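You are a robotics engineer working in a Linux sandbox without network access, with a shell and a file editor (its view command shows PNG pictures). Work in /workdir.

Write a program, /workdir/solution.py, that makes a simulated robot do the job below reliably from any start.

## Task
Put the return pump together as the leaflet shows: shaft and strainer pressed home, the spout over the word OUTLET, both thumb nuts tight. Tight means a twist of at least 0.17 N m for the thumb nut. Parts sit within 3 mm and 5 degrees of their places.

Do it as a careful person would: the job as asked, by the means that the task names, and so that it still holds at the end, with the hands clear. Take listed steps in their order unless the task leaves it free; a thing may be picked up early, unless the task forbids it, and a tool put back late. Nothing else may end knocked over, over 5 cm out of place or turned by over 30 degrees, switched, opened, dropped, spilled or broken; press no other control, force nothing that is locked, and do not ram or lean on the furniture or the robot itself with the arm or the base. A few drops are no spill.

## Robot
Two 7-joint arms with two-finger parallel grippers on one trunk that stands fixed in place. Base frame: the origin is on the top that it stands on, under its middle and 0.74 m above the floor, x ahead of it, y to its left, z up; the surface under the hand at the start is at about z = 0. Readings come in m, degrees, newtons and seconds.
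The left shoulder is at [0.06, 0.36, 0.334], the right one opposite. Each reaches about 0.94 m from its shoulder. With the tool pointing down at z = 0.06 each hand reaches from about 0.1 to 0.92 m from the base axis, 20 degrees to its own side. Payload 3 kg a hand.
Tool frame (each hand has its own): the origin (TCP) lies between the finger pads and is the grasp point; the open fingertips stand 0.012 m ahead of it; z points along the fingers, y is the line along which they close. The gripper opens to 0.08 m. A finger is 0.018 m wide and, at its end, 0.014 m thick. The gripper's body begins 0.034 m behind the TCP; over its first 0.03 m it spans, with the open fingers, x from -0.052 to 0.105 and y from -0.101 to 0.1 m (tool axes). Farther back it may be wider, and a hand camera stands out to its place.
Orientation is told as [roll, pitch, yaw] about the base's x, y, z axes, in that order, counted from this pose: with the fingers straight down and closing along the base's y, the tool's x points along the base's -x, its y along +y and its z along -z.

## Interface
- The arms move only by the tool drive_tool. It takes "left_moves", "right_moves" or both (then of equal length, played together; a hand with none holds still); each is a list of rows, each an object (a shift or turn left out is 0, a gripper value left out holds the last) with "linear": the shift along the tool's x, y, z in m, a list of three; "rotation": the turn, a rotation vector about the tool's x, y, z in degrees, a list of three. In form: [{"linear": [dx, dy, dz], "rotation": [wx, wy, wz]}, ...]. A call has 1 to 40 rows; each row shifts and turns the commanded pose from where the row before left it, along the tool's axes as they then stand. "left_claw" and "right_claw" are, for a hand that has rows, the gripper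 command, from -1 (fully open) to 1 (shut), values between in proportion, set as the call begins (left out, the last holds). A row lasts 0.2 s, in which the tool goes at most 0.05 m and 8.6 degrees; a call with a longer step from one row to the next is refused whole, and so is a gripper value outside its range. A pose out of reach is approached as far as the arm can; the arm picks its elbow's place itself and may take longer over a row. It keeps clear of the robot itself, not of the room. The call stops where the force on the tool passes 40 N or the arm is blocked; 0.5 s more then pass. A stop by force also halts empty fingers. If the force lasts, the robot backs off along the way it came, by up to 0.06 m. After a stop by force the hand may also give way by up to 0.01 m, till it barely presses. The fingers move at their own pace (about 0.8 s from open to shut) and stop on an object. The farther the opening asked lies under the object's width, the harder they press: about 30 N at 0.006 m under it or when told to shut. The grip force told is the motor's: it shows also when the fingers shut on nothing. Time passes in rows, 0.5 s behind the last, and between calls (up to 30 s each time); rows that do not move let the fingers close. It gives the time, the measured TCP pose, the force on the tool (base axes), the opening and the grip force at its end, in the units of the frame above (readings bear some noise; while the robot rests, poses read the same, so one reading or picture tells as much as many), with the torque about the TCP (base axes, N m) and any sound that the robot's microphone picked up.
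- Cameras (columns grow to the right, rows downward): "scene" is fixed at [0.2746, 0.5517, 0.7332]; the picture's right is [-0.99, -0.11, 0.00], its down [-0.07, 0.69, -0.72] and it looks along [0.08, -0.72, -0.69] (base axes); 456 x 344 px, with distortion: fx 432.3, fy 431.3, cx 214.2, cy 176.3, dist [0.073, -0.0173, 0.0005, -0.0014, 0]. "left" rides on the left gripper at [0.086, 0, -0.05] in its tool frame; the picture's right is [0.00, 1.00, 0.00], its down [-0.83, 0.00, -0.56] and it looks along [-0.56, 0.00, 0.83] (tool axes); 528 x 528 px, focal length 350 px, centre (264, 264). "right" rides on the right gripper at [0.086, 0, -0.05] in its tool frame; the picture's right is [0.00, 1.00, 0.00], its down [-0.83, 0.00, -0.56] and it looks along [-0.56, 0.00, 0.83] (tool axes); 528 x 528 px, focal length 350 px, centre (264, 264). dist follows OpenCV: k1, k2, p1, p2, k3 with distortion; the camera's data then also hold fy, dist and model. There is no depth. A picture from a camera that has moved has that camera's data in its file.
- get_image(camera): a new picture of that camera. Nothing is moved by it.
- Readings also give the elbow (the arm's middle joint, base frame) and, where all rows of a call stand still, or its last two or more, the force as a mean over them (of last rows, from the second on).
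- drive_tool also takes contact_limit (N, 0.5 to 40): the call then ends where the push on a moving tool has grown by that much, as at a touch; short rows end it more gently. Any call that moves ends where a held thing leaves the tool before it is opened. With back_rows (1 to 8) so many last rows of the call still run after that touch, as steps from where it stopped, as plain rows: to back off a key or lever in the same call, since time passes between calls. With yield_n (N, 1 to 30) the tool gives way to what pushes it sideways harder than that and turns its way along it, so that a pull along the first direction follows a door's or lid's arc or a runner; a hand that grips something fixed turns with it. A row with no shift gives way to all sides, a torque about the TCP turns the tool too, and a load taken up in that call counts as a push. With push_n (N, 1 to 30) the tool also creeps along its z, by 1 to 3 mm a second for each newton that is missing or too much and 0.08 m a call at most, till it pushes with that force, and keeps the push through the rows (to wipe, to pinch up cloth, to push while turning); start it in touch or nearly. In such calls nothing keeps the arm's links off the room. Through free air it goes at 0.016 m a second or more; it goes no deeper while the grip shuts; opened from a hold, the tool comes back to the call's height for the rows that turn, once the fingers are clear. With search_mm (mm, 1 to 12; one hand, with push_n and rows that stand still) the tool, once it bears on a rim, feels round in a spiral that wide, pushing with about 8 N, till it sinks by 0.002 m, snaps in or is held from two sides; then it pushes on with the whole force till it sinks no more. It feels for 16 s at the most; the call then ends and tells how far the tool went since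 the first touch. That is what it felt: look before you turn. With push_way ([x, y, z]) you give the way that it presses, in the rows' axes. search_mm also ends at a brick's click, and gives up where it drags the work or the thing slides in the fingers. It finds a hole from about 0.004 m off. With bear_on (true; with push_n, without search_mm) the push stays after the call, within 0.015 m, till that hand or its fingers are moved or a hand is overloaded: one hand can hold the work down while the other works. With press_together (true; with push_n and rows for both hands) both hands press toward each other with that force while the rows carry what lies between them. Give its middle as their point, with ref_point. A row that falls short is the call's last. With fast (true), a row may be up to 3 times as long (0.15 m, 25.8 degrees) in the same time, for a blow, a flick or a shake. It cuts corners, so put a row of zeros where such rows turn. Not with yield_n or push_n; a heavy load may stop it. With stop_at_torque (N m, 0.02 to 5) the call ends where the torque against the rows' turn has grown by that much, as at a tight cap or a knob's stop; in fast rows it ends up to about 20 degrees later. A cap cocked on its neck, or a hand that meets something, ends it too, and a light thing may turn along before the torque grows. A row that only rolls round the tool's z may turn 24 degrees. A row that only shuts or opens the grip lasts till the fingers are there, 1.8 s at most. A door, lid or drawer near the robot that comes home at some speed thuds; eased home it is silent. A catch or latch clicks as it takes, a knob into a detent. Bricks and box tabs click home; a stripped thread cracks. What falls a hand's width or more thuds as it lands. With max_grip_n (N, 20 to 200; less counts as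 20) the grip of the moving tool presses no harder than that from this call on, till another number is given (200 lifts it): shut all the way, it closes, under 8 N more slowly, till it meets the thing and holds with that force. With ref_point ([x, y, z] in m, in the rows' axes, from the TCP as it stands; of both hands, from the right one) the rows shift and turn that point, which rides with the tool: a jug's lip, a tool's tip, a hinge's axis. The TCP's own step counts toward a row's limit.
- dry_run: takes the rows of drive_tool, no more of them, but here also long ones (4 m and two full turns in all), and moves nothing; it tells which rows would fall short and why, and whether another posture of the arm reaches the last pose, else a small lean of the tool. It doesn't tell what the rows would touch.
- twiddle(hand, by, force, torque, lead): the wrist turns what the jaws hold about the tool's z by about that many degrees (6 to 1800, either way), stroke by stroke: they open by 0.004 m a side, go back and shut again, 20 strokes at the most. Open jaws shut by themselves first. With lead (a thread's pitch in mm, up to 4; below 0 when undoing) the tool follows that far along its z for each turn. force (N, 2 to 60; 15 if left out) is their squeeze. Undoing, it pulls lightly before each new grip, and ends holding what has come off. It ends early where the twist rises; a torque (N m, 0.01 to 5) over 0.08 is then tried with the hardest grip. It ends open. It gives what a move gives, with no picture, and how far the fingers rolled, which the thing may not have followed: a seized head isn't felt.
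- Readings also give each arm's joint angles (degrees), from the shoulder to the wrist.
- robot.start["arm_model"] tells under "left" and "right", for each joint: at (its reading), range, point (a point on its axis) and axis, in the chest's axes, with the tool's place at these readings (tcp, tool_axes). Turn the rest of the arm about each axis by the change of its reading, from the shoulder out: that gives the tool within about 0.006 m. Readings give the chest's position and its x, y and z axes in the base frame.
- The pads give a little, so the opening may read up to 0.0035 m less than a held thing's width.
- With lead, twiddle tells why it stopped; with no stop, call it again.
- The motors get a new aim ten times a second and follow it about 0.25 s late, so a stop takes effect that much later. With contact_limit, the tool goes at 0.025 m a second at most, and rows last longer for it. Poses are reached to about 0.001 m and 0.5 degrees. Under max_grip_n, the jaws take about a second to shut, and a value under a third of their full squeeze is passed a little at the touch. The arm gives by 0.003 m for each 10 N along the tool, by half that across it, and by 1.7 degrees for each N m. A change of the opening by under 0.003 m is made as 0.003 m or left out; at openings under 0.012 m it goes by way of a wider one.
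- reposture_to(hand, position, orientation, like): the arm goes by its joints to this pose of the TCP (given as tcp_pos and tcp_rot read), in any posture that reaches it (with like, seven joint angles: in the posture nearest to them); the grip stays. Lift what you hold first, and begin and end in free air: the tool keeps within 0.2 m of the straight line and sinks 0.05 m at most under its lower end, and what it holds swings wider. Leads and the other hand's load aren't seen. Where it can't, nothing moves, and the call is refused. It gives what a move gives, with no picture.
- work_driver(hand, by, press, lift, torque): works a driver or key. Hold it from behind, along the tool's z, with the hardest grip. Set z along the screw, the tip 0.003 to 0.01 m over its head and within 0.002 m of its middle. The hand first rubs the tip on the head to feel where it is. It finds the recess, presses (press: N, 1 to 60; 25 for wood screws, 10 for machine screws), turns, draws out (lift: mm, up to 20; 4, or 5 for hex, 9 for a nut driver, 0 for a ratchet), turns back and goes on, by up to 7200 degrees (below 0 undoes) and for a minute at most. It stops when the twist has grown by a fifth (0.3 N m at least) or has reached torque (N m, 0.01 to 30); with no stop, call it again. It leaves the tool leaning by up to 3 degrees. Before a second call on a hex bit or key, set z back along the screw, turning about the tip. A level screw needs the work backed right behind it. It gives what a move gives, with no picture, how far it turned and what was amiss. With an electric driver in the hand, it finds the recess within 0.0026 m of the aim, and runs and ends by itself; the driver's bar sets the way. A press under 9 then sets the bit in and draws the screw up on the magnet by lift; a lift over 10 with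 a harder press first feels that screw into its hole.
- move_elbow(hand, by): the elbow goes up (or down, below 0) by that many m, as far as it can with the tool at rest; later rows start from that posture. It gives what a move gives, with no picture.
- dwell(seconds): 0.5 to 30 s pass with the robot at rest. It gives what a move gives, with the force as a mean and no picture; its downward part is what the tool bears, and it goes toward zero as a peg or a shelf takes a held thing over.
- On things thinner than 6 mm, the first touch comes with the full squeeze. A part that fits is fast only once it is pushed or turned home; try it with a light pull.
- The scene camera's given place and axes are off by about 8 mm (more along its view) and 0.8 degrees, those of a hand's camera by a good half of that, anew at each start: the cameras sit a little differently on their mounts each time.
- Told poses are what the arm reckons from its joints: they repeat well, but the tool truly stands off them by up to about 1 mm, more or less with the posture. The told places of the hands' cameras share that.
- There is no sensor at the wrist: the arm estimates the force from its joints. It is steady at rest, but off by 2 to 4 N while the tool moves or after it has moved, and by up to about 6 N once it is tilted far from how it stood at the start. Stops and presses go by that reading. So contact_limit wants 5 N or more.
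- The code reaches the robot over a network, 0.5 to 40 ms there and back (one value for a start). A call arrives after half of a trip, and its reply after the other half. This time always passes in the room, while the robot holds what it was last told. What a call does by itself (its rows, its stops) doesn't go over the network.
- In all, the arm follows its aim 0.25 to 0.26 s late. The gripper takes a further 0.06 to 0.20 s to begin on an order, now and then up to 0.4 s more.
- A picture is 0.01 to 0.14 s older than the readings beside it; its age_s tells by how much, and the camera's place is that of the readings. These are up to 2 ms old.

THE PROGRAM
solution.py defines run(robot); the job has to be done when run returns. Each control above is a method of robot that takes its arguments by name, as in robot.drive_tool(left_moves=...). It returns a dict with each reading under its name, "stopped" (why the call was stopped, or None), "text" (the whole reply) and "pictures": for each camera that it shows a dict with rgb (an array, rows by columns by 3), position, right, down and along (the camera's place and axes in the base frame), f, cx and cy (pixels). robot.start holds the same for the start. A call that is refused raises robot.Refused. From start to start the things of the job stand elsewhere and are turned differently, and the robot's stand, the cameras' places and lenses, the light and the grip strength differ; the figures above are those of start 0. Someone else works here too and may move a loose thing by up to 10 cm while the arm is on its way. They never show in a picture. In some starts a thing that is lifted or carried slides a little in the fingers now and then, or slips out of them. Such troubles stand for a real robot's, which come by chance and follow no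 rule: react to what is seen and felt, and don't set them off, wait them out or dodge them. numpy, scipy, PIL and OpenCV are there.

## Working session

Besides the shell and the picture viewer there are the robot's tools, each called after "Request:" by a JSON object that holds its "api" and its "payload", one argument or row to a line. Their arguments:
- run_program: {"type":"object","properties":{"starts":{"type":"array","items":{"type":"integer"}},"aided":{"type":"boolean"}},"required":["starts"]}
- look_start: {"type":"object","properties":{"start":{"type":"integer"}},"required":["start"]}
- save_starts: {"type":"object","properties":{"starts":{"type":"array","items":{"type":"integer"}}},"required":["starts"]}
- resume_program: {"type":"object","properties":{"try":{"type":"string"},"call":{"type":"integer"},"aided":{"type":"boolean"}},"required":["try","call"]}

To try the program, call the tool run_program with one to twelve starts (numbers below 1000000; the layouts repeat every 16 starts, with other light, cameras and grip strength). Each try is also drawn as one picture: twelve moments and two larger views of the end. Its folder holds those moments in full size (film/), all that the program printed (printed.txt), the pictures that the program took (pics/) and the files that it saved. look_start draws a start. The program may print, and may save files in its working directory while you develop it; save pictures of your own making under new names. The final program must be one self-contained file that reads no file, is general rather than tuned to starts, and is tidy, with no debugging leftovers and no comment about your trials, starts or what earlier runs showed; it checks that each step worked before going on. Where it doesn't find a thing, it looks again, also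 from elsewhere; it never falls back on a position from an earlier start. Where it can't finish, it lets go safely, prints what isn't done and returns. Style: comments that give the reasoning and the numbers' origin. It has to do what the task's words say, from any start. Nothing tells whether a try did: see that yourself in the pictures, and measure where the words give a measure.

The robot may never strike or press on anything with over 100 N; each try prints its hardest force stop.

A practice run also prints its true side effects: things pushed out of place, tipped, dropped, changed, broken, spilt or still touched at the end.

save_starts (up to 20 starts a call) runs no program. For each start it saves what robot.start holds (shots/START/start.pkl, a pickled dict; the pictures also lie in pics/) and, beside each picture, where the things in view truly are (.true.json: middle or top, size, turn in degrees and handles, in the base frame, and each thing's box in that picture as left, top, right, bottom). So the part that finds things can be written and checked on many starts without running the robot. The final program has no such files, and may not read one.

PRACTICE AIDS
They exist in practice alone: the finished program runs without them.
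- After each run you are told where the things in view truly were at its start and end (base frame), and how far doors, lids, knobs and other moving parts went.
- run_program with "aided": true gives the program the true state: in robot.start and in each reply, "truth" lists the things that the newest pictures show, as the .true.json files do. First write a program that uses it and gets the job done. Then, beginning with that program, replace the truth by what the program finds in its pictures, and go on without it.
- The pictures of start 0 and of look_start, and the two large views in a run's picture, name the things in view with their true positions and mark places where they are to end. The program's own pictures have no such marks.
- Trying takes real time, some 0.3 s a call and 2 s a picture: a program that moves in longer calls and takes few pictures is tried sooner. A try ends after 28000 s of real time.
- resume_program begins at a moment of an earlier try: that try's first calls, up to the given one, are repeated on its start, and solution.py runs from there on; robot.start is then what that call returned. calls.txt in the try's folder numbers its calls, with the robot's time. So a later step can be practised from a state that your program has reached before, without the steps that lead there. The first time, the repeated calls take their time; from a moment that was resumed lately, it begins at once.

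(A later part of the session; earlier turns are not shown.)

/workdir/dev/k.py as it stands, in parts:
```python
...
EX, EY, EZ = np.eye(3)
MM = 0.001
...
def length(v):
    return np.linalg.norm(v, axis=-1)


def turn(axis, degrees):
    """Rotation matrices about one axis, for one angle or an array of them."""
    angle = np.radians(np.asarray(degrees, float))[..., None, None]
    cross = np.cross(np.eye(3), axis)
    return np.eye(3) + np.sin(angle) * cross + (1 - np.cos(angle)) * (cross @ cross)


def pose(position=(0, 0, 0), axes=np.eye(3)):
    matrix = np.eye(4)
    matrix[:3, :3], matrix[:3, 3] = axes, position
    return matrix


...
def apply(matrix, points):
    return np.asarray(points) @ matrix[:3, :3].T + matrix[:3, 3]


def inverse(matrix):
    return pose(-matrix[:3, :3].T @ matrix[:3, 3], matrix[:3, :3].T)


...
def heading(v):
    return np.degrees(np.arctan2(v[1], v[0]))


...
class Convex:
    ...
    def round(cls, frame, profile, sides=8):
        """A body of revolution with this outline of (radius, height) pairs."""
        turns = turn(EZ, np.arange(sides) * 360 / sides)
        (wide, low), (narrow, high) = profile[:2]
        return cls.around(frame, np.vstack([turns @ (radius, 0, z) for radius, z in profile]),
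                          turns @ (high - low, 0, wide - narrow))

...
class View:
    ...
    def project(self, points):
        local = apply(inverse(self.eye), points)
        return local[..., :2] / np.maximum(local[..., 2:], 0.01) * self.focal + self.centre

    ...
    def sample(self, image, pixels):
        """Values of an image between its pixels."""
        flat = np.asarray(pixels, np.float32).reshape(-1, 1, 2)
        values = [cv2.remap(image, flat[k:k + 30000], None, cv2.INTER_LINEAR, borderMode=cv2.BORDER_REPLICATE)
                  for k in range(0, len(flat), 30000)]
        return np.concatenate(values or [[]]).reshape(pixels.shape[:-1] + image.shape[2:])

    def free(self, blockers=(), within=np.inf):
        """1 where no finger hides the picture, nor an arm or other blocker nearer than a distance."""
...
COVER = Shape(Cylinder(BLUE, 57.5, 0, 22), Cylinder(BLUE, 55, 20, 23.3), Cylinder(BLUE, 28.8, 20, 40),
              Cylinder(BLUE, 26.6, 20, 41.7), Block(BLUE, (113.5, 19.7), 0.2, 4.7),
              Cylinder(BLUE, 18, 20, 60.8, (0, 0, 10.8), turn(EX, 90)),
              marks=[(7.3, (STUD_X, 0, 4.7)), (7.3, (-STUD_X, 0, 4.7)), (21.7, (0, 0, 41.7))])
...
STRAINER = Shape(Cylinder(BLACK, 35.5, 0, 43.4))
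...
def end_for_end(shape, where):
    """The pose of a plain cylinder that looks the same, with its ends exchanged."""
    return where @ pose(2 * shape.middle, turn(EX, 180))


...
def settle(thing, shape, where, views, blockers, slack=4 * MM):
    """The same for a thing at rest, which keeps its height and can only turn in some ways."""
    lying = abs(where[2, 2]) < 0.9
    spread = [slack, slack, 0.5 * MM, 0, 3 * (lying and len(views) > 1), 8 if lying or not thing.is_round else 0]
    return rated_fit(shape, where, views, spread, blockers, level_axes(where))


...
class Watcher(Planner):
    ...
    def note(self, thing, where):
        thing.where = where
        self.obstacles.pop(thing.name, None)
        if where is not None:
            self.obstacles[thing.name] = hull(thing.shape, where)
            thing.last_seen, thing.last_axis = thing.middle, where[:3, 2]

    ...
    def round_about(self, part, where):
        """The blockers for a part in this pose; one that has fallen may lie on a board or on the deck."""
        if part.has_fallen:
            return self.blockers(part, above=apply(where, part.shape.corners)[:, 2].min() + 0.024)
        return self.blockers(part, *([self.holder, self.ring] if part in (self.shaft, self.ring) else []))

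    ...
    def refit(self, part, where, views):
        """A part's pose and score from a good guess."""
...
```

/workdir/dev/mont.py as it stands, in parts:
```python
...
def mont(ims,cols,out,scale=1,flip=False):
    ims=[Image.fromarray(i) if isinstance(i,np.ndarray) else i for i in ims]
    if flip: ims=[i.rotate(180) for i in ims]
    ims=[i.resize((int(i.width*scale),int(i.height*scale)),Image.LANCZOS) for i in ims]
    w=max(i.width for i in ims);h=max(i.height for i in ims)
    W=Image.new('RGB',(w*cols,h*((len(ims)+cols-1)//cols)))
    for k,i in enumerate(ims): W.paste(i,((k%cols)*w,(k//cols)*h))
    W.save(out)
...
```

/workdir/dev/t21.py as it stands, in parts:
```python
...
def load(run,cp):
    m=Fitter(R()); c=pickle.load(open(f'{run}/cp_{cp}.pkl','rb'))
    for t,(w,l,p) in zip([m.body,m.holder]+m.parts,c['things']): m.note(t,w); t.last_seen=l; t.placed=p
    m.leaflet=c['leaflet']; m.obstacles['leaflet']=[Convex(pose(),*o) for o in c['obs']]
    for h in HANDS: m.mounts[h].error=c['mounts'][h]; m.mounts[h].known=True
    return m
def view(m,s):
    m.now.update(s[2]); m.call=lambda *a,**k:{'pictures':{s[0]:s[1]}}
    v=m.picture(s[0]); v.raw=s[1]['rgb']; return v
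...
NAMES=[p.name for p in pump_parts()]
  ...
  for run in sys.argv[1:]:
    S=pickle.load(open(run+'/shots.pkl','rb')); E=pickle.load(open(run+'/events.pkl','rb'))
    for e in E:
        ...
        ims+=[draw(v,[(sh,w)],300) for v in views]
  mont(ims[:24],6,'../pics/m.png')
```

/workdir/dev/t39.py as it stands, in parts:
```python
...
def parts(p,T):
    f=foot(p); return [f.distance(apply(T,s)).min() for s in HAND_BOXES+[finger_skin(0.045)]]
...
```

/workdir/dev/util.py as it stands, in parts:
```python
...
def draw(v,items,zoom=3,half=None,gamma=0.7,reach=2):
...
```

Request:
{"api": "run_program", "payload": {
  "starts": [219,220,221,222,223,224,225,226,227,228,229,230],
  "aided": true
}}

```text
start 219: the program ran to its end; ended at 255 s after 142 calls; force stops 0; side effects: none; picture: runs/086_start219/film.png
truly, at the start (base frame, m): impeller middle [0.468, -0.223, 0.033], turned -6.0 degrees; orange seal ring middle [0.246, 0.218, 0.021], turned -79.0 degrees; blue pump cover middle [0.063, -0.153, 0.021], turned 85.0 degrees; thumb nut middle [0.264, -0.286, 0.013], turned -90.0 degrees; intake strainer middle [0.23, -0.519, 0.018], turned 178.0 degrees; leaflet middle [0.642, -0.2, 0.133], turned -94.0 degrees
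truly, at the end (base frame, m): impeller middle [0.468, -0.223, 0.033], turned -6.0 degrees; orange seal ring middle [0.246, 0.218, 0.021], turned -79.0 degrees; blue pump cover middle [-0.016, -0.174, 0.021], turned 82.0 degrees; thumb nut middle [0.264, -0.286, 0.013], turned -90.0 degrees; intake strainer middle [0.23, -0.519, 0.018], turned 178.0 degrees

start 220: the program ran to its end; ended at 266 s after 147 calls; force stops 0; side effects: none; picture: runs/086_start220/film.png
truly, at the start (base frame, m): impeller middle [0.121, 0.223, 0.033], turned 70.0 degrees; orange seal ring middle [0.256, 0.188, 0.021], turned -124.0 degrees; blue pump cover middle [0.236, -0.506, 0.021], turned -141.0 degrees; ceramic shaft middle [0.308, 0.265, 0.051], turned -124.0 degrees; thumb nut middle [0.176, 0.056, 0.013], turned 164.0 degrees; thumb nut middle [0.279, -0.16, 0.013], turned -127.0 degrees; intake strainer middle [0.125, -0.114, 0.018], turned -16.0 degrees; leaflet middle [0.557, 0.056, 0.133], turned -111.0 degrees
truly, at the end (base frame, m): impeller middle [0.121, 0.223, 0.033], turned 70.0 degrees; orange seal ring middle [0.256, 0.188, 0.021], turned -124.0 degrees; blue pump cover middle [0.236, -0.506, 0.021], turned -141.0 degrees; ceramic shaft middle [0.308, 0.265, 0.051], turned -124.0 degrees; thumb nut middle [0.176, 0.056, 0.013], turned 164.0 degrees; thumb nut middle [0.279, -0.16, 0.013], turned -127.0 degrees; intake strainer middle [0.125, -0.114, 0.018], turned -16.0 degrees; pump parts holder middle [0.275, 0.217, 0.014], turned -124.0 degrees; leaflet middle [0.557, 0.056, 0.133], turned -111.0 degrees

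start 221: the program ran to its end; ended at 261 s after 148 calls; force stops 0; side effects: none; picture: runs/086_start221/film.png
truly, at the start (base frame, m): impeller middle [0.258, 0.355, 0.033], turned 124.0 degrees; orange seal ring middle [0.184, 0.492, 0.021], turned -129.0 degrees; ceramic shaft middle [0.242, 0.565, 0.051], turned -129.0 degrees; thumb nut middle [0.415, 0.064, 0.013], turned 104.0 degrees; intake strainer middle [0.375, -0.112, 0.018], turned 34.0 degrees; leaflet middle [0.591, 0.268, 0.133], turned -97.0 degrees
truly, at the end (base frame, m): blue pump cover middle [0.251, -0.29, 0.021], turned -99.0 degrees; thumb nut middle [0.415, 0.064, 0.013], turned 104.0 degrees; intake strainer middle [0.375, -0.112, 0.018], turned 34.0 degrees; leaflet middle [0.591, 0.268, 0.133], turned -97.0 degrees

start 222: the program ran to its end; ended at 257 s after 148 calls; force stops 0; side effects: none; picture: runs/086_start222/film.png
truly, at the start (base frame, m): impeller middle [0.215, -0.104, 0.033], turned -82.0 degrees; orange seal ring middle [0.216, 0.179, 0.021], turned -57.0 degrees; blue pump cover middle [0.394, -0.188, 0.021], turned 44.0 degrees; thumb nut middle [0.397, -0.052, 0.013], turned -42.0 degrees; thumb nut middle [0.131, -0.234, 0.013], turned -83.0 degrees; intake strainer middle [0.266, -0.349, 0.018], turned -121.0 degrees; leaflet middle [0.608, -0.141, 0.133], turned -92.0 degrees
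truly, at the end (base frame, m): impeller middle [0.215, -0.104, 0.033], turned -82.0 degrees; orange seal ring middle [0.216, 0.179, 0.021], turned -57.0 degrees; thumb nut middle [0.131, -0.234, 0.013], turned -83.0 degrees; intake strainer middle [0.266, -0.349, 0.018], turned -121.0 degrees; leaflet middle [0.608, -0.141, 0.133], turned -92.0 degrees

start 223: the program ran to its end; ended at 218 s after 137 calls; force stops 0; side effects: none; picture: runs/086_start223/film.png
truly, at the start (base frame, m): impeller middle [0.108, 0.229, 0.033], turned 89.0 degrees; orange seal ring middle [0.33, 0.409, 0.021], turned -111.0 degrees; blue pump cover middle [0.408, 0.198, 0.021], turned -141.0 degrees; thumb nut middle [0.25, -0.091, 0.013], turned 24.0 degrees; thumb nut middle [0.142, 0.134, 0.013], turned 65.0 degrees; intake strainer middle [0.371, -0.389, 0.018], turned 16.0 degrees; leaflet middle [0.65, 0.101, 0.133], turned -101.0 degrees
truly, at the end (base frame, m): impeller middle [0.108, 0.229, 0.033], turned 89.0 degrees; orange seal ring middle [0.33, 0.409, 0.021], turned -111.0 degrees; blue pump cover middle [0.495, 0.226, 0.021], turned -144.0 degrees; thumb nut middle [0.25, -0.091, 0.013], turned 24.0 degrees; thumb nut middle [0.142, 0.134, 0.013], turned 65.0 degrees; intake strainer middle [0.371, -0.389, 0.018], turned 16.0 degrees

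start 224: the program ran to its end; ended at 525 s after 311 calls; force stops 0; side effects: none; picture: runs/086_start224/film.png
truly, at the start (base frame, m): impeller middle [0.296, 0.044, 0.033], turned -42.0 degrees; orange seal ring middle [0.145, 0.077, 0.021], turned -74.0 degrees; blue pump cover middle [0.142, -0.193, 0.021], turned 61.0 degrees; ceramic shaft middle [0.119, 0.166, 0.051], turned -74.0 degrees; thumb nut middle [0.285, -0.353, 0.013], turned 62.0 degrees; thumb nut middle [0.237, -0.427, 0.013], turned 158.0 degrees; intake strainer middle [0.447, -0.345, 0.018], turned 138.0 degrees; leaflet middle [0.577, -0.037, 0.133], turned -106.0 degrees
truly, at the end (base frame, m): impeller middle [0.296, 0.044, 0.033], turned -42.0 degrees; blue pump cover middle [0.142, -0.193, 0.021], turned 61.0 degrees; thumb nut middle [0.285, -0.353, 0.013], turned 62.0 degrees; thumb nut middle [0.237, -0.427, 0.013], turned 158.0 degrees; intake strainer middle [0.447, -0.345, 0.018], turned 138.0 degrees; leaflet middle [0.577, -0.037, 0.133], turned -106.0 degrees

start 225: the program ran to its end; ended at 212 s after 135 calls; force stops 0; side effects: none; picture: runs/086_start225/film.png
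truly, at the start (base frame, m): impeller middle [0.459, 0.158, 0.033], turned 159.0 degrees; orange seal ring middle [0.12, 0.164, 0.021], turned -106.0 degrees; blue pump cover middle [0.392, -0.161, 0.021], turned 116.0 degrees; thumb nut middle [0.248, -0.341, 0.013], turned 43.0 degrees; thumb nut middle [0.398, -0.494, 0.013], turned -46.0 degrees; intake strainer middle [0.224, -0.225, 0.018], turned 157.0 degrees; leaflet middle [0.578, -0.157, 0.133], turned -91.0 degrees
truly, at the end (base frame, m): orange seal ring middle [0.12, 0.164, 0.021], turned -106.0 degrees; blue pump cover middle [0.392, -0.161, 0.021], turned 116.0 degrees; thumb nut middle [0.463, -0.527, 0.011], turned 24.0 degrees; intake strainer middle [0.224, -0.225, 0.018], turned 157.0 degrees; leaflet middle [0.578, -0.157, 0.133], turned -91.0 degrees; pump parts holder middle [0.13, 0.198, 0.014], turned -106.0 degrees

start 226: the program ran to its end; ended at 239 s after 135 calls; force stops 0; side effects: none; picture: runs/086_start226/film.png
truly, at the start (base frame, m): impeller middle [0.207, 0.318, 0.033], turned 159.0 degrees; orange seal ring middle [0.353, 0.368, 0.021], turned -109.0 degrees; blue pump cover middle [0.215, -0.24, 0.021], turned 131.0 degrees; ceramic shaft middle [0.384, 0.456, 0.051], turned -109.0 degrees; thumb nut middle [0.24, -0.003, 0.013], turned 83.0 degrees; intake strainer middle [0.373, -0.022, 0.018], turned 35.0 degrees; leaflet middle [0.62, 0.069, 0.133], turned -95.0 degrees; pump parts holder middle [0.365, 0.401, 0.014], turned -109.0 degrees
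truly, at the end (base frame, m): orange seal ring middle [0.353, 0.368, 0.021], turned -109.0 degrees; ceramic shaft middle [0.384, 0.456, 0.051], turned -109.0 degrees; thumb nut middle [0.24, -0.003, 0.013], turned 83.0 degrees; intake strainer middle [0.373, -0.022, 0.018], turned 35.0 degrees; leaflet middle [0.62, 0.069, 0.133], turned -95.0 degrees; pump parts holder middle [0.365, 0.401, 0.014], turned -109.0 degrees

start 227: the program ran to its end; ended at 258 s after 157 calls; force stops 0; side effects: none; picture: runs/086_start227/film.png
truly, at the start (base frame, m): impeller middle [0.294, 0.348, 0.033], turned -131.0 degrees; orange seal ring middle [0.153, 0.472, 0.021], turned -116.0 degrees; intake strainer middle [0.191, -0.249, 0.018], turned 74.0 degrees
truly, at the end (base frame, m): impeller middle [0.294, 0.348, 0.033], turned -131.0 degrees; orange seal ring middle [0.153, 0.472, 0.021], turned -116.0 degrees; blue pump cover middle [0.294, -0.034, 0.021], turned 11.0 degrees; thumb nut middle [0.369, -0.19, 0.013], turned 103.0 degrees; thumb nut middle [0.27, -0.142, 0.013], turned 19.0 degrees; intake strainer middle [0.191, -0.249, 0.018], turned 74.0 degrees

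start 228: the program ran to its end; ended at 259 s after 145 calls; force stops 0; side effects: none; picture: runs/086_start228/film.png
truly, at the start (base frame, m): impeller middle [0.221, 0.069, 0.033], turned -158.0 degrees; orange seal ring middle [0.128, 0.135, 0.021], turned -83.0 degrees; blue pump cover middle [0.144, -0.094, 0.021], turned 12.0 degrees; ceramic shaft middle [0.117, 0.227, 0.051], turned -83.0 degrees; thumb nut middle [0.203, -0.211, 0.013], turned 101.0 degrees; thumb nut middle [0.216, -0.279, 0.013], turned 35.0 degrees; intake strainer middle [0.35, -0.423, 0.018], turned 14.0 degrees; leaflet middle [0.65, -0.04, 0.133], turned -82.0 degrees
truly, at the end (base frame, m): impeller middle [0.221, 0.069, 0.033], turned -158.0 degrees; orange seal ring middle [0.128, 0.135, 0.021], turned -83.0 degrees; blue pump cover middle [0.144, -0.094, 0.021], turned 12.0 degrees; ceramic shaft middle [0.117, 0.227, 0.051], turned -83.0 degrees; thumb nut middle [0.203, -0.211, 0.013], turned 101.0 degrees; thumb nut middle [0.216, -0.279, 0.013], turned 35.0 degrees; intake strainer middle [0.35, -0.423, 0.018], turned 14.0 degrees; leaflet middle [0.65, -0.04, 0.133], turned -82.0 degrees

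start 229: the program ran to its end; ended at 271 s after 156 calls; force stops 0; side effects: none; picture: runs/086_start229/film.png
truly, at the start (base frame, m): impeller middle [0.353, 0.256, 0.033], turned 103.0 degrees; orange seal ring middle [0.215, 0.32, 0.021], turned -85.0 degrees; blue pump cover middle [0.437, -0.024, 0.021], turned -79.0 degrees; ceramic shaft middle [0.207, 0.413, 0.051], turned -85.0 degrees; thumb nut middle [0.168, 0.04, 0.013], turned 136.0 degrees; thumb nut middle [0.36, -0.229, 0.013], turned 160.0 degrees; intake strainer middle [0.281, -0.266, 0.018], turned 120.0 degrees; leaflet middle [0.62, -0.053, 0.133], turned -93.0 degrees
truly, at the end (base frame, m): impeller middle [0.353, 0.256, 0.033], turned 103.0 degrees; orange seal ring middle [0.215, 0.32, 0.021], turned -85.0 degrees; blue pump cover middle [0.437, -0.024, 0.021], turned -79.0 degrees; thumb nut middle [0.168, 0.04, 0.013], turned 136.0 degrees; thumb nut middle [0.36, -0.229, 0.013], turned 160.0 degrees; intake strainer middle [0.201, -0.284, 0.018], turned 33.0 degrees; leaflet middle [0.62, -0.053, 0.133], turned -93.0 degrees

start 230: the program ran to its end; ended at 187 s after 109 calls; force stops 0; side effects: none; picture: runs/086_start230/film.png
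truly, at the start (base frame, m): impeller middle [0.341, 0.344, 0.033], turned 67.0 degrees; orange seal ring middle [0.109, 0.509, 0.021], turned -74.0 degrees; blue pump cover middle [0.215, -0.058, 0.021], turned 116.0 degrees; ceramic shaft middle [0.084, 0.599, 0.051], turned -74.0 degrees; thumb nut middle [0.368, 0.276, 0.013], turned 126.0 degrees; thumb nut middle [0.339, 0.104, 0.013], turned -36.0 degrees; intake strainer middle [0.109, -0.053, 0.018], turned 175.0 degrees; leaflet middle [0.552, 0.276, 0.133], turned -92.0 degrees; pump parts holder middle [0.099, 0.543, 0.014], turned -74.0 degrees
truly, at the end (base frame, m): blue pump cover middle [0.215, -0.058, 0.021], turned 116.0 degrees; intake strainer middle [0.109, -0.053, 0.018], turned 175.0 degrees; rod holder middle [0.155, -0.79, 0.014], turned -90.0 degrees
```

```bash
cd /workdir; cp keep/clean6.py solution.py; cat runs/086_*/printed.txt; cut -c1-170 runs/086_start224/log.txt | head -90; echo; cut -c1-170 runs/086_start230/log.txt | head -40; echo; cut -c1-170 runs/086_start219/log.txt | head -40
```

```text
51 77   LEG left 2 from [-37.  -4.   7. 128.  10.  54.  46.] to [ 10.   2.   6. 131.  15.  46.  68.] got [-12.   2.  28. 130.  14.  46.  69.] other [-91. -15.  -3. 125.  
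69 99   LEG left 2 from [ 66.   4.  -2. 137.   0.  38. -11.] to [ 25.  -1.  -1. 134.   0.  46.  -9.] got [ 43.  -1. -19. 134.   0.  47.  -8.] other [-91. -15.  -3. 125.  
89 125   refit shaft 0.7 est [118.5 164.6  51.1] tilt 0.0 | true-est [ 0.5  1.4 -0.1] tilt 0 z [0.01, 0.092] shot 17
89 125   spot shaft est [118.5 164.6  51.1] tilt 0.0 | true-est [ 0.5  1.4 -0.1] tilt 0 z [0.01, 0.092]
89 125   refit seal ring 0.91 est [144.4  75.7  21.4] tilt 0.0 | true-est [ 0.6  1.3 -0.4] tilt 0 z [0.019, 0.023] shot 17
89 125   spot seal ring est [144.4  75.7  21.4] tilt 0.0 | true-est [ 0.6  1.3 -0.4] tilt 0 z [0.019, 0.023]
89 125   spot cover est [ 141.3 -192.5   20.8] tilt 0.0 | true-est [ 0.7 -0.5  0.2] tilt 0 z [0.0, 0.042]
89 125   spot impeller est [295.1  44.3  32.7] tilt 0.0 | true-est [ 0.9 -0.3  0.3] tilt 0 z [0.0, 0.066]
89 125   spot strainer est [ 446.5 -343.6   17.7] tilt 89.6 | true-est [ 0.5 -1.4  0.3] tilt 90 z [0.0, 0.036]
89 125   spot first thumb nut est [ 284.7 -351.7   12.3] tilt 89.8 | true-est [ 0.3 -1.3  0.7] tilt 90 z [0.0, 0.025]
89 125   spot second thumb nut False
89 125 CHECKPOINT look cpu 54 MB 319
89 125 PLAN cover [ 141.3 -192.5   20.8] (np.float64(1.4), 'left', 'tilt', 15, 'camera up', 'w', 29, '', '', array([ 289.8, -119.8,   87.9]))
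96 170   LEG left 2 from [-48.  -7.   1. 134.  -1.  58.  20.] to [ -4.   1.   6. 143.  -1.  47.  38.] got [-22.   2.  23. 143.  -2.  47.  38.] other [-107.  -15.   -4.  1
100 175   refit cover 0.97 est [ 142.4 -192.5   21. ] tilt 0.0 | true-est [-0.4 -0.5  0. ] tilt 0 z [0.0, 0.042] shot 18
104 177   refit cover 0.94 est [ 142.5 -192.5   21.3] tilt 0.0 | true-est [-0.5 -0.5 -0.3] tilt 0 z [0.0, 0.042] shot 19
106 179 PLAN first thumb nut [ 284.7 -351.7   12.3] (np.float64(1.1), 'left', 'tilt', 105, 'camera down', 'w', 25, '', 'relay', array([ 273. , -313. ,   12.4]))
112 191   refit first thumb nut 0.87 est [ 285.  -352.6   12.4] tilt 89.8 | true-est [-0.  -0.4  0.6] tilt 90 z [0.0, 0.025] shot 20
116 194   refit first thumb nut 0.82 est [ 285.  -353.3   12.5] tilt 89.8 | true-est [0.  0.3 0.5] tilt 90 z [0.0, 0.025] shot 21
123 203   onpump second thumb nut 1 0.0 [-0.  0. -0.] est [ 289.9 -165.8  111. ] tilt 0.0 | true-est [  -4.9 -187.2  -98. ] tilt 90 z [0.0, 0.025] shot 22
123 203   suspect est [513.4 549.8  12.4] tilt 90.0 | true-est [-228.4 -902.8    0.6] tilt 90 z [0.0, 0.025] shot 22
130 215   refit second thumb nut 0.05 est [514.3 548.8  12.4] tilt 90.4 | true-est [-229.3 -901.8    0.6] tilt 90 z [0.0, 0.025] shot 24
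130 215   INSPECT second thumb nut 0.15 est [508.4 556.4  18.1] tilt 107.5 | true-est [-223.4 -909.4   -5.1] tilt 90 z [0.0, 0.025] shot 24
130 215   suspect est [395.4 580.3  18.1] tilt 0.0 | true-est [-110.4 -933.3   -5.1] tilt 90 z [0.0, 0.025] shot 24
136 221   refit second thumb nut 0.07 est [396.1 579.9  18.1] tilt 0.0 | true-est [-111.1 -932.9   -5.1] tilt 90 z [0.0, 0.025] shot 26
136 221   INSPECT second thumb nut 0.07 est [396.1 579.9  18.1] tilt 0.0 | true-est [-111.1 -932.9   -5.1] tilt 90 z [0.0, 0.025] shot 26
136 221   suspect est [326.  546.2  10.8] tilt 77.0 | true-est [ -41.  -899.2    2.2] tilt 90 z [0.0, 0.025] shot 26
145 233   refit second thumb nut 0.14 est [327.5 547.3  10.8] tilt 76.2 | true-est [ -42.5 -900.3    2.2] tilt 90 z [0.0, 0.025] shot 28
145 233   INSPECT second thumb nut 0.14 est [327.5 547.3  10.8] tilt 76.2 | true-est [ -42.5 -900.3    2.2] tilt 90 z [0.0, 0.025] shot 28
150 240   onpump second thumb nut 1 0.0 [-0.  0. -0.] est [ 289.9 -165.8  111. ] tilt 0.0 | true-est [  -4.9 -187.2  -98. ] tilt 90 z [0.0, 0.025] shot 29
150 240   suspect est [573.3 580.6  12.4] tilt 90.0 | true-est [-288.3 -933.6    0.6] tilt 90 z [0.0, 0.025] shot 29
157 251   refit second thumb nut 0.12 est [575.7 580.8  12.5] tilt 90.6 | true-est [-290.7 -933.8    0.5] tilt 90 z [0.0, 0.025] shot 31
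157 251   INSPECT second thumb nut 0.12 est [575.7 580.8  12.5] tilt 90.6 | true-est [-290.7 -933.8    0.5] tilt 90 z [0.0, 0.025] shot 31
157 251   suspect est [110.9 102.4  10.8] tilt 77.0 | true-est [ 174.1 -455.4    2.2] tilt 90 z [0.0, 0.025] shot 31
174 285   refit second thumb nut 0.27 est [109.1 102.7  10.8] tilt 76.4 | true-est [ 175.9 -455.7    2.2] tilt 90 z [0.0, 0.025] shot 33
174 285   INSPECT second thumb nut 0.27 est [109.1 102.7  10.8] tilt 76.4 | true-est [ 175.9 -455.7    2.2] tilt 90 z [0.0, 0.025] shot 33
174 285   suspect est [136.  182.8  10.8] tilt 77.0 | true-est [ 149.  -535.8    2.2] tilt 90 z [0.0, 0.025] shot 33
176 290   LEG left 2 from [  51.    4.  -28.  145. -120.   -9.   26.] to [  5.  -1. -17. 138. -96.  11.  27.] got [ 27.  -1. -40. 138. -97.  10.  28.] other [-92. -15.  -
189 311   refit second thumb nut 0.2 est [136.3 183.9  10.8] tilt 76.4 | true-est [ 148.7 -536.9    2.2] tilt 90 z [0.0, 0.025] shot 35
189 311   INSPECT second thumb nut 0.24 est [142.8 191.   28.6] tilt 86.3 | true-est [ 142.2 -544.   -15.6] tilt 90 z [0.0, 0.025] shot 35
198 328   onpump second thumb nut 1 0.0 [ 0. -0. -0.] est [ 289.9 -165.8  111. ] tilt 0.0 | true-est [  -4.9 -187.2  -98. ] tilt 90 z [0.0, 0.025] shot 36
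198 328   suspect est [695.  514.7  12.4] tilt 90.0 | true-est [-410.  -867.7    0.6] tilt 90 z [0.0, 0.025] shot 36
206 341   refit second thumb nut 0.07 est [695.2 514.1  12.4] tilt 90.0 | true-est [-410.2 -867.1    0.6] tilt 90 z [0.0, 0.025] shot 38
206 341   INSPECT second thumb nut 0.07 est [695.2 514.1  12.4] tilt 90.0 | true-est [-410.2 -867.1    0.6] tilt 90 z [0.0, 0.025] shot 38
206 341   suspect est [300.9 -51.8  12.4] tilt 90.0 | true-est [ -15.9 -301.2    0.6] tilt 90 z [0.0, 0.025] shot 38
215 352   refit second thumb nut 0.29 est [301.9 -53.   12.4] tilt 90.4 | true-est [ -16.9 -300.     0.6] tilt 90 z [0.0, 0.025] shot 40
215 352   INSPECT second thumb nut 0.0 est [301.9 -53.   12.4] tilt 90.4 | true-est [ -16.9 -300.     0.6] tilt 90 z [0.0, 0.025] shot 40
215 352   suspect est [333.1 -60.3  10.8] tilt 77.0 | true-est [ -48.1 -292.7    2.2] tilt 90 z [0.0, 0.025] shot 40
222 358   refit second thumb nut 0.25 est [333.4 -60.8  10.9] tilt 78.3 | true-est [ -48.4 -292.2    2.1] tilt 90 z [0.0, 0.025] shot 42
222 358   INSPECT second thumb nut 0.47 est [334.4 -59.1  30.2] tilt 81.4 | true-est [ -49.4 -293.9  -17.2] tilt 90 z [0.0, 0.025] shot 42
226 363   onpump second thumb nut 1 0.07 [-0.  0. -0.] est [ 289.9 -165.7  117.9] tilt 0.0 | true-est [  -4.9 -187.3 -104.9] tilt 90 z [0.0, 0.025] shot 43
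226 363   suspect est [282.6 -51.2  10.8] tilt 77.0 | true-est [   2.4 -301.8    2.2] tilt 90 z [0.0, 0.025] shot 43
234 378   refit second thumb nut 0.41 est [283.3 -51.4  10.8] tilt 76.5 | true-est [   1.7 -301.6    2.2] tilt 90 z [0.0, 0.025] shot 45
234 378   INSPECT second thumb nut 0.0 est [283.3 -51.4  10.8] tilt 76.5 | true-est [   1.7 -301.6    2.2] tilt 90 z [0.0, 0.025] shot 45
234 378   suspect est [ 291.5 -114.2  101.6] tilt 180.0 | true-est [  -6.5 -238.8  -88.6] tilt 90 z [0.0, 0.025] shot 45
242 388   refit second thumb nut 0.22 est [ 293.2 -112.3  101.6] tilt 180.0 | true-est [  -8.2 -240.7  -88.6] tilt 90 z [0.0, 0.025] shot 47
242 388   INSPECT second thumb nut 0.0 est [ 293.2 -112.3  101.6] tilt 180.0 | true-est [  -8.2 -240.7  -88.6] tilt 90 z [0.0, 0.025] shot 47
242 388   suspect est [159.8  39.5  18.1] tilt 180.0 | true-est [ 125.2 -392.5   -5.1] tilt 90 z [0.0, 0.025] shot 47
256 415   refit second thumb nut 0.21 est [156.3  41.4  18.1] tilt 180.0 | true-est [ 128.7 -394.4   -5.1] tilt 90 z [0.0, 0.025] shot 49
256 415   INSPECT second thumb nut 0.36 est [165.4  39.5  23.5] tilt 154.0 | true-est [ 119.6 -392.5  -10.5] tilt 90 z [0.0, 0.025] shot 49
266 437   onpump second thumb nut 1 0.0 [0. 0. 0.] est [ 289.9 -165.8  121. ] tilt 0.1 | true-est [  -4.9 -187.2 -108. ] tilt 90 z [0.0, 0.025] shot 50
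266 437   suspect est [ 239.4 -430.1   10.8] tilt 77.0 | true-est [-2.4  3.1  2.2] tilt 90 z [0.0, 0.025] shot 50
286 479   refit second thumb nut 0.76 est [ 236.5 -427.2   12.7] tilt 89.7 | true-est [0.5 0.2 0.3] tilt 90 z [0.0, 0.025] shot 52
286 479   INSPECT second thumb nut 0.78 est [ 236.9 -427.2   13.2] tilt 89.4 | true-est [ 0.1  0.2 -0.2] tilt 90 z [0.0, 0.025] shot 52
286 479 PLAN second thumb nut [ 236.9 -427.2   13.2] (np.float64(3.1), 'right', 'tilt', 45, 'camera down', 'w', 25, '', '', array([ 289.9, -165.8,   98.9]))
289 488   LEG left 2 from [-23.   8.  29. 111. -18.  64. -33.] to [-60.  -3.  15. 118.  -9.  67. -16.] got [-46.  -3.   1. 118. -10.  67. -16.] other [-148.  -15.   -2.  
295 498   refit second thumb nut 0.9 est [ 236.  -426.6   13.2] tilt 89.4 | true-est [ 1.  -0.4 -0.2] tilt 90 z [0.0, 0.025] shot 53
295 498   refit first thumb nut 0.95 est [ 283.7 -352.    12.6] tilt 89.8 | true-est [ 1.3 -1.   0.4] tilt 90 z [0.0, 0.025] shot 53
299 501   refit second thumb nut 0.9 est [ 236.3 -426.7   13.1] tilt 89.4 | true-est [ 0.7 -0.3 -0.1] tilt 90 z [0.0, 0.025] shot 54
301 502 PLAN strainer [ 446.5 -343.6   17.7] (np.float64(5.4), 'right', 'tilt', 90, 'camera down', 'w', 42, '', 'relay', array([ 440. , -308.3,   17.8]))
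305 521   refit strainer 0.99 est [ 446.6 -344.3   17.5] tilt 89.6 | true-est [ 0.4 -0.7  0.5] tilt 90 z [0.0, 0.036] shot 55
309 523   refit strainer 0.92 est [ 446.5 -344.2   17.3] tilt 89.6 | true-est [ 0.5 -0.8  0.7] tilt 90 z [0.0, 0.036] shot 56

61 82   refit shaft 0.56 est [ 84.2 599.4  51.1] no truth shot 13
61 82   spot shaft est [ 84.2 599.4  51.1] no truth
61 82   refit seal ring 0.81 est [108.6 509.5  21.1] no truth shot 13
61 82   spot seal ring est [108.6 509.5  21.1] no truth
61 82   spot cover est [216.5 -59.7  20.8] tilt 0.0 | true-est [-1.5  1.7  0.2] tilt 0 z [0.0, 0.042]
61 82   spot impeller est [340.2 345.   33.1] tilt 0.0 | true-est [ 0.8 -1.  -0.1] tilt 0 z [0.0, 0.066]
61 82   spot strainer est [109.3 -51.3  17.6] tilt 89.0 | true-est [-0.3 -1.7  0.4] tilt 90 z [0.0, 0.036]
61 82   spot first thumb nut est [337.5 105.   12.1] tilt 90.2 | true-est [ 1.5 -1.   0.9] tilt 90 z [0.0, 0.025]
61 82   spot second thumb nut est [367.  276.5  12.4] tilt 90.2 | true-est [ 1.  -0.5  0.6] tilt 90 z [0.0, 0.025]
61 82 CHECKPOINT look cpu 44 MB 275
61 82 PLAN cover [216.5 -59.7  20.8] (np.float64(1.6), 'right', 'tilt', 15, 'camera up', 'w', 29, '', '', array([239.3, 230.8,  88. ]))
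65 116   refit cover 0.94 est [214.4 -58.3  20.8] tilt 0.0 | true-est [0.6 0.3 0.2] tilt 0 z [0.0, 0.042] shot 14
65 116   refit strainer 0.99 est [109.  -52.7  17.6] tilt 89.0 | true-est [-0.  -0.3  0.4] tilt 90 z [0.0, 0.036] shot 14
69 118   refit cover 0.93 est [214.3 -58.3  21. ] tilt 0.0 | true-est [0.7 0.3 0. ] tilt 0 z [0.0, 0.042] shot 15
71 119 PLAN first thumb nut [337.5 105.   12.1] (np.float64(1.7), 'right', 'tilt', 105, 'camera down', 'w', 25, '', 'relay', array([350. ,  84. ,  12.4]))
76 128   refit first thumb nut 0.82 est [338.1 104.   12.1] tilt 90.2 | true-est [ 0.9 -0.   0.9] tilt 90 z [0.0, 0.025] shot 16
80 130   refit first thumb nut 0.77 est [338.1 104.   12.1] tilt 90.2 | true-est [0.9 0.  0.9] tilt 90 z [0.0, 0.025] shot 17
82 132 PLAN second thumb nut [367.  276.5  12.4] (np.float64(2.1), 'right', 'tilt', 75, 'camera down', 'w', 25, '', 'relay', array([363. , -13. ,  12.4]))
85 140   refit second thumb nut 0.83 est [367.7 276.5  12.5] tilt 90.2 | true-est [ 0.3 -0.5  0.5] tilt 90 z [0.0, 0.025] shot 18
85 140   refit shaft 0.9 est [ 84.  599.2  51.1] tilt 0.0 | true-est [-0.  -0.2 -0.1] tilt 0 z [0.01, 0.092] shot 18
85 140   refit impeller 0.72 est [339.9 345.5  33.1] tilt 0.0 | true-est [ 1.1 -1.5 -0.1] tilt 0 z [0.0, 0.066] shot 18
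85 140   refit seal ring 0.87 est [109.8 509.5  21.1] tilt 0.0 | true-est [-0.8 -0.5 -0.1] tilt 0 z [0.019, 0.023] shot 18
89 143   refit second thumb nut 0.62 est [368.  275.6  12.7] tilt 90.2 | true-est [-0.   0.4  0.3] tilt 90 z [0.0, 0.025] shot 19
91 144 PLAN strainer [109.3 -51.3  17.6] (np.float64(4.3), 'left', 'tilt', 113, 'camera up', 'w', 42, '', 'relay', array([ 350. , -141.7,   17.8]))
94 166   LEG right 2 from [ 24.   7.  -3. 123.  12.  69. -31.] to [-18.  -0.  -1. 124.   8.  70. -21.] got [  3.   0. -22. 124.   8.  70. -21.] other [-135.  -15.   -4.  
101 182   LEG left 2 from [ 20.  -3.  25. 156.  39.  42.  47.] to [ 58.   1.  16. 150.  41.  40.  50.] got [ 35.   1.  39. 150.  40.  40.  51.] other [-96. -15.  -3. 125.
103 183   refit strainer 0.97 est [110.1 -53.9  17.5] tilt 89.0 | true-est [-1.1  0.9  0.5] tilt 90 z [0.0, 0.036] shot 20
103 183   refit cover 0.91 est [215.9 -59.7  21.1] tilt 0.0 | true-est [-0.9  1.7 -0.1] tilt 0 z [0.0, 0.042] shot 20
107 185   refit strainer 0.96 est [109.6 -54.   17.6] tilt 89.0 | true-est [-0.6  1.   0.4] tilt 90 z [0.0, 0.036] shot 21

51 79   LEG left 2 from [-40.  -4.  11. 129.  10.  54.  46.] to [  9.   2.   7. 131.  15.  46.  68.] got [-15.   2.  31. 131.  14.  46.  70.] other [-92. -15.  -3. 125.  
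69 102   LEG left 2 from [ 66.   4.  -3. 137.   0.  38. -11.] to [ 26.  -1.  -2. 134.   0.  46.  -8.] got [ 44.  -1. -20. 134.  -0.  46.  -8.] other [-92. -15.  -3. 125. 
92 135   refit shaft 0.77 est [228.1 309.7  50.6] no truth shot 17
92 135   spot shaft est [228.1 309.7  50.6] no truth
92 135   refit seal ring 0.95 est [245.9 218.3  20.5] tilt 0.0 | true-est [ 0.1 -0.3  0.5] tilt 0 z [0.019, 0.023] shot 17
92 135   spot seal ring est [245.9 218.3  20.5] tilt 0.0 | true-est [ 0.1 -0.3  0.5] tilt 0 z [0.019, 0.023]
92 135   spot cover est [  62.7 -152.3   20.7] tilt 0.0 | true-est [ 0.3 -0.7  0.3] tilt 0 z [0.0, 0.042]
92 135   spot impeller est [ 468.6 -223.9   32.7] tilt 0.0 | true-est [-0.6  0.9  0.3] tilt 0 z [0.0, 0.066]
92 135   spot strainer est [ 230.6 -518.7   17.6] tilt 90.1 | true-est [-0.6 -0.3  0.4] tilt 90 z [0.0, 0.036]
92 135   spot first thumb nut est [206.4 -78.4  12.2] tilt 90.1 | true-est [-0.4  0.4  0.8] tilt 90 z [0.0, 0.025]
92 135   spot second thumb nut est [ 264.4 -285.2   12.3] tilt 90.4 | true-est [-0.4 -0.8  0.7] tilt 90 z [0.0, 0.025]
92 135 CHECKPOINT look cpu 47 MB 309
92 135 PLAN cover [  62.7 -152.3   20.7] (np.float64(3.9), 'left', 'tilt', 15, 'camera down', 'w', 29, '', '', array([ 290.2, -120.2,   87.9]))
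100 180   refit cover 0.93 est [  62.7 -152.5   20.5] tilt 0.0 | true-est [ 0.3 -0.5  0.5] tilt 0 z [0.0, 0.042] shot 18
104 182   refit cover 0.94 est [  61.9 -152.8   20.4] tilt 0.0 | true-est [-11.9  -3.2   0.6] tilt 0 z [0.0, 0.042] shot 19
106 184 PLAN first thumb nut [206.4 -78.4  12.2] (np.float64(7.3), 'left', 'tilt', 108, 'camera up', 'w', 38, '', 'relay', array([457. ,  13. ,  12.4]))
111 207   refit first thumb nut 0.93 est [206.4 -78.   12.2] tilt 90.1 | true-est [-0.4 -0.   0.8] tilt 90 z [0.0, 0.025] shot 20
115 210   refit first thumb nut 0.94 est [206.1 -77.9  12.2] tilt 90.1 | true-est [-0.1 -0.1  0.8] tilt 90 z [0.0, 0.025] shot 21
117 211 PLAN second thumb nut [ 264.4 -285.2   12.3] (np.float64(4.9), 'left', 'tilt', 90, 'camera up', 'w', 14, '', 'relay', array([ 236. , -330. ,   12.4]))
122 225   refit second thumb nut 0.87 est [ 264.3 -285.6   12.3] tilt 90.4 | true-est [-0.3 -0.4  0.7] tilt 90 z [0.0, 0.025] shot 22
122 225   refit strainer 0.99 est [ 230.5 -517.5   17.6] tilt 90.1 | true-est [-0.5 -1.5  0.4] tilt 90 z [0.0, 0.036] shot 22
126 228   refit second thumb nut 0.77 est [ 264.2 -285.1   12.3] tilt 90.4 | true-est [-0.2 -0.9  0.7] tilt 90 z [0.0, 0.025] shot 23
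128 229 PLAN strainer [ 230.6 -518.7   17.6] (np.float64(4.8), 'right', 'tilt', 120, 'camera up', 'w', 36, '', 'relay', array([ 380. , -308.3,   17.8]))
136 250   refit strainer 0.99 est [ 230.4 -519.6   17.7] tilt 90.1 | true-est [-0.4  0.6  0.3] tilt 90 z [0.0, 0.036] shot 24
140 253   refit strainer 0.95 est [ 230.4 -520.    18. ] tilt 90.1 | true-est [-0.4  1.   0. ] tilt 90 z [0.0, 0.036] shot 25
```

```bash
cd /workdir/dev; cat > t83.py <<'E'
from t21 import *
def stripes(where,view):
    out=[]
    for candidate in (where, end_for_end(STRAINER, where)):
        eye = apply(inverse(candidate), view.eye[:3, 3]) - STRAINER.middle
        arc = turn(EZ, heading(eye) + np.arange(-40, 41, 5)) @ EX * STRAINER.solids[0].radius
        pixels = view.project(apply(candidate, arc[:, None] + np.arange(32, 39)[:, None] * EZ * MM))
        ok=view.sample(view.free(), pixels).min() > 0
        shade = view.sample(view.log, pixels).mean((1, 2))
        out.append(round(float(np.abs(np.diff(shade, 2)).mean()),3) if ok else None)
    return out, round(length(eye),2), round(length(eye[:2])/length(eye),2)
ims=[]
for run in sorted(glob.glob('../runs/086_*')):
    S=pickle.load(open(run+'/shots.pkl','rb')); E=pickle.load(open(run+'/events.pkl','rb')); m=load(run,'look')
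    for e in E:
        if e[2]!='refit' or e[3] not in NAMES[3:]: continue
        n,ns,_,name,prior,w=e[:6]; part=m.parts[NAMES.index(name)]; s=S[ns-1]
        T=[t for t in s[2]['truth'] if name.split()[-1] in t['name']]; c=apply(w,part.shape.middle)
        if not T or min(length(c-t['centre']) for t in T)>0.004: continue
        t=min(T,key=lambda t:length(c-t['centre']))
        v=view(m,s); m.note(part,w); d=length(v.eye[:3,3]-c)
        sc=m.refit(part,w,[v])[1]
        if part is m.strainer:
            print(run[-3:],ns,name,round(sc,2),stripes(w,v),'yaw',t['yaw'],round(heading(w[:3,2]))); ims.append(draw(v,[(STRAINER,w)],200))
        elif part is m.cover:
            w2,s2=settle(part,COVER,w@pose(axes=turn(EZ,180)),[v],m.round_about(part,w)); print(run[-3:],ns,name,round(d,2),round(sc,2),round(s2,2))
        else:
            out=[]
            for yaw in (90,180,270):
                h=apply(w,EZ*0.03); g=pose(h,turn(EZ,yaw))@pose(-h)@w
                w2,s2=m.refit(part,g,[v]); out.append(round(float(s2),2))
            print(run[-3:],ns,'nut',round(d,2),round(sc,2),out)
mont(ims[:36],9,'../pics/m.png')
E
python t83.py > /tmp/o.txt; sort -k3,3 -s /tmp/o.txt
```

```text
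219 19 cover 0.19 0.93 0.77
220 19 cover 0.23 0.95 0.71
220 20 cover 0.16 0.94 0.71
221 19 cover 0.23 0.89 0.66
221 20 cover 0.17 0.89 0.68
222 19 cover 0.21 0.91 0.73
222 20 cover 0.17 0.9 0.72
223 19 cover 0.19 0.97 0.76
224 19 cover 0.21 0.97 0.75
224 20 cover 0.16 0.94 0.73
225 19 cover 0.2 0.96 0.74
225 20 cover 0.16 0.92 0.72
226 19 cover 0.23 0.97 0.76
226 20 cover 0.17 0.94 0.72
227 19 cover 0.19 0.94 0.74
227 20 cover 0.15 0.94 0.76
227 24 cover 0.24 0.95 0.82
228 19 cover 0.2 0.93 0.73
228 20 cover 0.16 0.91 0.72
228 24 cover 0.26 0.95 0.84
229 19 cover 0.19 0.93 0.71
229 20 cover 0.15 0.9 0.7
230 15 cover 0.2 0.94 0.73
230 16 cover 0.16 0.93 0.73
230 21 cover 0.25 0.91 0.72
219 21 nut 0.23 0.92 [0.3, 0.72, 0.32]
219 22 nut 0.16 0.94 [0.22, 0.52, 0.31]
219 23 nut 0.21 0.87 [0.31, 0.44, 0.32]
219 24 nut 0.14 0.78 [0.25, 0.34, 0.25]
220 21 nut 0.21 0.85 [0.15, 0.49, 0.17]
220 22 nut 0.13 0.81 [0.13, 0.47, 0.17]
220 23 nut 0.2 0.72 [0.4, 0.48, 0.36]
220 24 nut 0.14 0.72 [0.32, 0.44, 0.31]
221 21 nut 0.19 0.95 [0.35, 0.39, 0.32]
221 22 nut 0.19 0.93 [0.37, 0.35, 0.28]
221 23 nut 0.14 0.81 [0.23, 0.24, 0.21]
221 24 nut 0.2 0.88 [0.13, 0.57, 0.15]
221 25 nut 0.14 0.9 [0.19, 0.51, 0.14]
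221 26 nut 0.2 0.93 [0.14, 0.53, 0.17]
221 27 nut 0.14 0.88 [0.16, 0.5, 0.0]
222 21 nut 0.18 0.83 [0.44, 0.4, 0.36]
222 22 nut 0.12 0.78 [0.31, 0.3, 0.28]
222 23 nut 0.21 0.82 [0.29, 0.28, 0.22]
222 24 nut 0.16 0.68 [0.24, 0.23, 0.25]
223 21 nut 0.21 0.91 [0.13, 0.38, 0.06]
223 22 nut 0.15 0.81 [0.18, 0.32, 0.24]
223 23 nut 0.22 0.94 [0.22, 0.53, 0.22]
223 24 nut 0.14 0.91 [0.24, 0.49, 0.29]
224 21 nut 0.19 0.87 [0.4, 0.34, 0.41]
224 22 nut 0.13 0.82 [0.26, 0.26, 0.31]
224 53 nut 0.3 0.84 [0.15, 0.54, 0.22]
224 54 nut 0.22 0.9 [0.21, 0.55, 0.19]
224 54 nut 0.24 0.95 [0.34, 0.48, 0.19]
224 55 nut 0.14 0.9 [0.2, 0.45, 0.11]
225 21 nut 0.22 0.89 [0.2, 0.5, 0.18]
225 22 nut 0.14 0.93 [0.12, 0.43, 0.15]
225 23 nut 0.18 0.88 [0.37, 0.31, 0.3]
225 24 nut 0.18 0.89 [0.39, 0.3, 0.32]
225 25 nut 0.12 0.75 [0.22, 0.24, 0.2]
226 21 nut 0.23 0.9 [0.14, 0.43, 0.14]
226 22 nut 0.14 0.92 [0.24, 0.45, 0.01]
226 23 nut 0.24 0.94 [0.31, 0.58, 0.21]
226 24 nut 0.16 0.88 [0.22, 0.45, 0.24]
226 25 nut 0.26 0.84 [0.05, 0.51, 0.14]
227 21 nut 0.21 0.82 [0.28, 0.29, 0.26]
227 22 nut 0.23 0.84 [0.15, 0.54, 0.19]
227 22 nut 0.27 0.77 [0.31, 0.46, 0.15]
227 23 nut 0.15 0.93 [0.14, 0.47, 0.06]
227 24 nut 0.23 0.92 [0.18, 0.54, 0.22]
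227 24 nut 0.25 0.73 [0.31, 0.44, 0.37]
227 25 nut 0.15 0.91 [0.25, 0.47, 0.27]
227 26 nut 0.25 0.87 [0.15, 0.39, 0.14]
228 21 nut 0.19 0.91 [0.32, 0.32, 0.37]
228 21 nut 0.18 0.93 [0.0, 0.44, 0.12]
228 22 nut 0.13 0.81 [0.29, 0.31, 0.24]
228 23 nut 0.2 0.92 [0.0, 0.5, 0.14]
228 24 nut 0.2 0.93 [0.0, 0.51, 0.15]
228 24 nut 0.21 0.9 [0.36, 0.37, 0.35]
228 25 nut 0.14 0.89 [0.04, 0.33, 0.13]
229 21 nut 0.2 0.87 [0.43, 0.4, 0.38]
229 21 nut 0.45 0.89 [0.36, 0.3, 0.3]
229 22 nut 0.14 0.78 [0.26, 0.33, 0.29]
229 23 nut 0.22 0.92 [0.2, 0.48, 0.26]
229 24 nut 0.14 0.89 [0.23, 0.43, 0.2]
229 25 nut 0.25 0.8 [0.34, 0.44, 0.34]
230 17 nut 0.18 0.82 [0.35, 0.33, 0.35]
230 18 nut 0.12 0.77 [0.23, 0.28, 0.25]
230 19 nut 0.19 0.83 [0.23, 0.28, 0.3]
230 20 nut 0.14 0.62 [0.25, 0.24, 0.22]
219 23 strainer 0.99 ([0.549, 0.017], np.float64(0.36), np.float64(1.0)) yaw 178.0 178
219 25 strainer 0.99 ([0.482, 0.032], np.float64(0.22), np.float64(0.99)) yaw 178.0 178
219 26 strainer 0.94 ([0.647, 0.028], np.float64(0.14), np.float64(0.98)) yaw 178.0 178
220 25 strainer 1.0 ([0.666, 0.025], np.float64(0.19), np.float64(0.77)) yaw -16.0 -16
220 26 strainer 1.0 ([0.37, 0.039], np.float64(0.14), np.float64(0.54)) yaw -16.0 -16
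221 28 strainer 0.98 ([0.632, 0.028], np.float64(0.22), np.float64(1.0)) yaw 34.0 34
221 29 strainer 0.96 ([0.659, 0.026], np.float64(0.14), np.float64(1.0)) yaw 34.0 34
222 23 strainer 0.82 ([0.571, 0.024], np.float64(0.33), np.float64(0.92)) yaw -121.0 -121
222 25 strainer 0.92 ([1.134, 0.025], np.float64(0.19), np.float64(0.84)) yaw -121.0 -121
222 26 strainer 1.0 ([1.049, 0.03], np.float64(0.14), np.float64(0.66)) yaw -121.0 -121
223 25 strainer 0.96 ([0.592, 0.025], np.float64(0.23), np.float64(0.99)) yaw 16.0 17
223 26 strainer 0.83 ([0.842, 0.026], np.float64(0.14), np.float64(0.98)) yaw 16.0 17
224 56 strainer 0.99 ([0.627, 0.027], np.float64(0.19), np.float64(0.9)) yaw 138.0 138
224 57 strainer 0.92 ([0.947, 0.033], np.float64(0.14), np.float64(0.79)) yaw 138.0 138
225 26 strainer 0.9 ([0.759, 0.022], np.float64(0.18), np.float64(0.92)) yaw 157.0 157
225 27 strainer 0.92 ([0.767, 0.024], np.float64(0.12), np.float64(0.82)) yaw 157.0 157
226 25 strainer 0.98 ([0.637, 0.02], np.float64(0.22), np.float64(1.0)) yaw 35.0 35
226 26 strainer 0.97 ([0.685, 0.02], np.float64(0.15), np.float64(1.0)) yaw 35.0 35
227 26 strainer 0.82 ([0.579, 0.023], np.float64(0.23), np.float64(0.99)) yaw 74.0 75
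227 27 strainer 0.74 ([0.623, 0.029], np.float64(0.15), np.float64(0.98)) yaw 74.0 75
228 26 strainer 0.92 ([0.584, 0.025], np.float64(0.23), np.float64(0.99)) yaw 14.0 14
228 27 strainer 0.77 ([0.742, 0.026], np.float64(0.14), np.float64(0.98)) yaw 14.0 14
229 23 strainer 0.86 ([0.884, 0.032], np.float64(0.23), np.float64(1.0)) yaw 120.0 120
229 25 strainer 0.99 ([0.776, 0.035], np.float64(0.23), np.float64(0.99)) yaw 120.0 120
229 27 strainer 0.85 ([0.784, 0.042], np.float64(0.23), np.float64(0.99)) yaw 33.0 123
229 28 strainer 0.63 ([0.972, 0.034], np.float64(0.15), np.float64(0.97)) yaw 33.0 123
230 15 strainer 0.99 ([1.362, 0.024], np.float64(0.21), np.float64(0.96)) yaw 175.0 176
230 21 strainer 0.98 ([0.436, 0.014], np.float64(0.22), np.float64(0.99)) yaw 175.0 175
230 22 strainer 0.96 ([0.636, 0.015], np.float64(0.15), np.float64(0.98)) yaw 175.0 175
```

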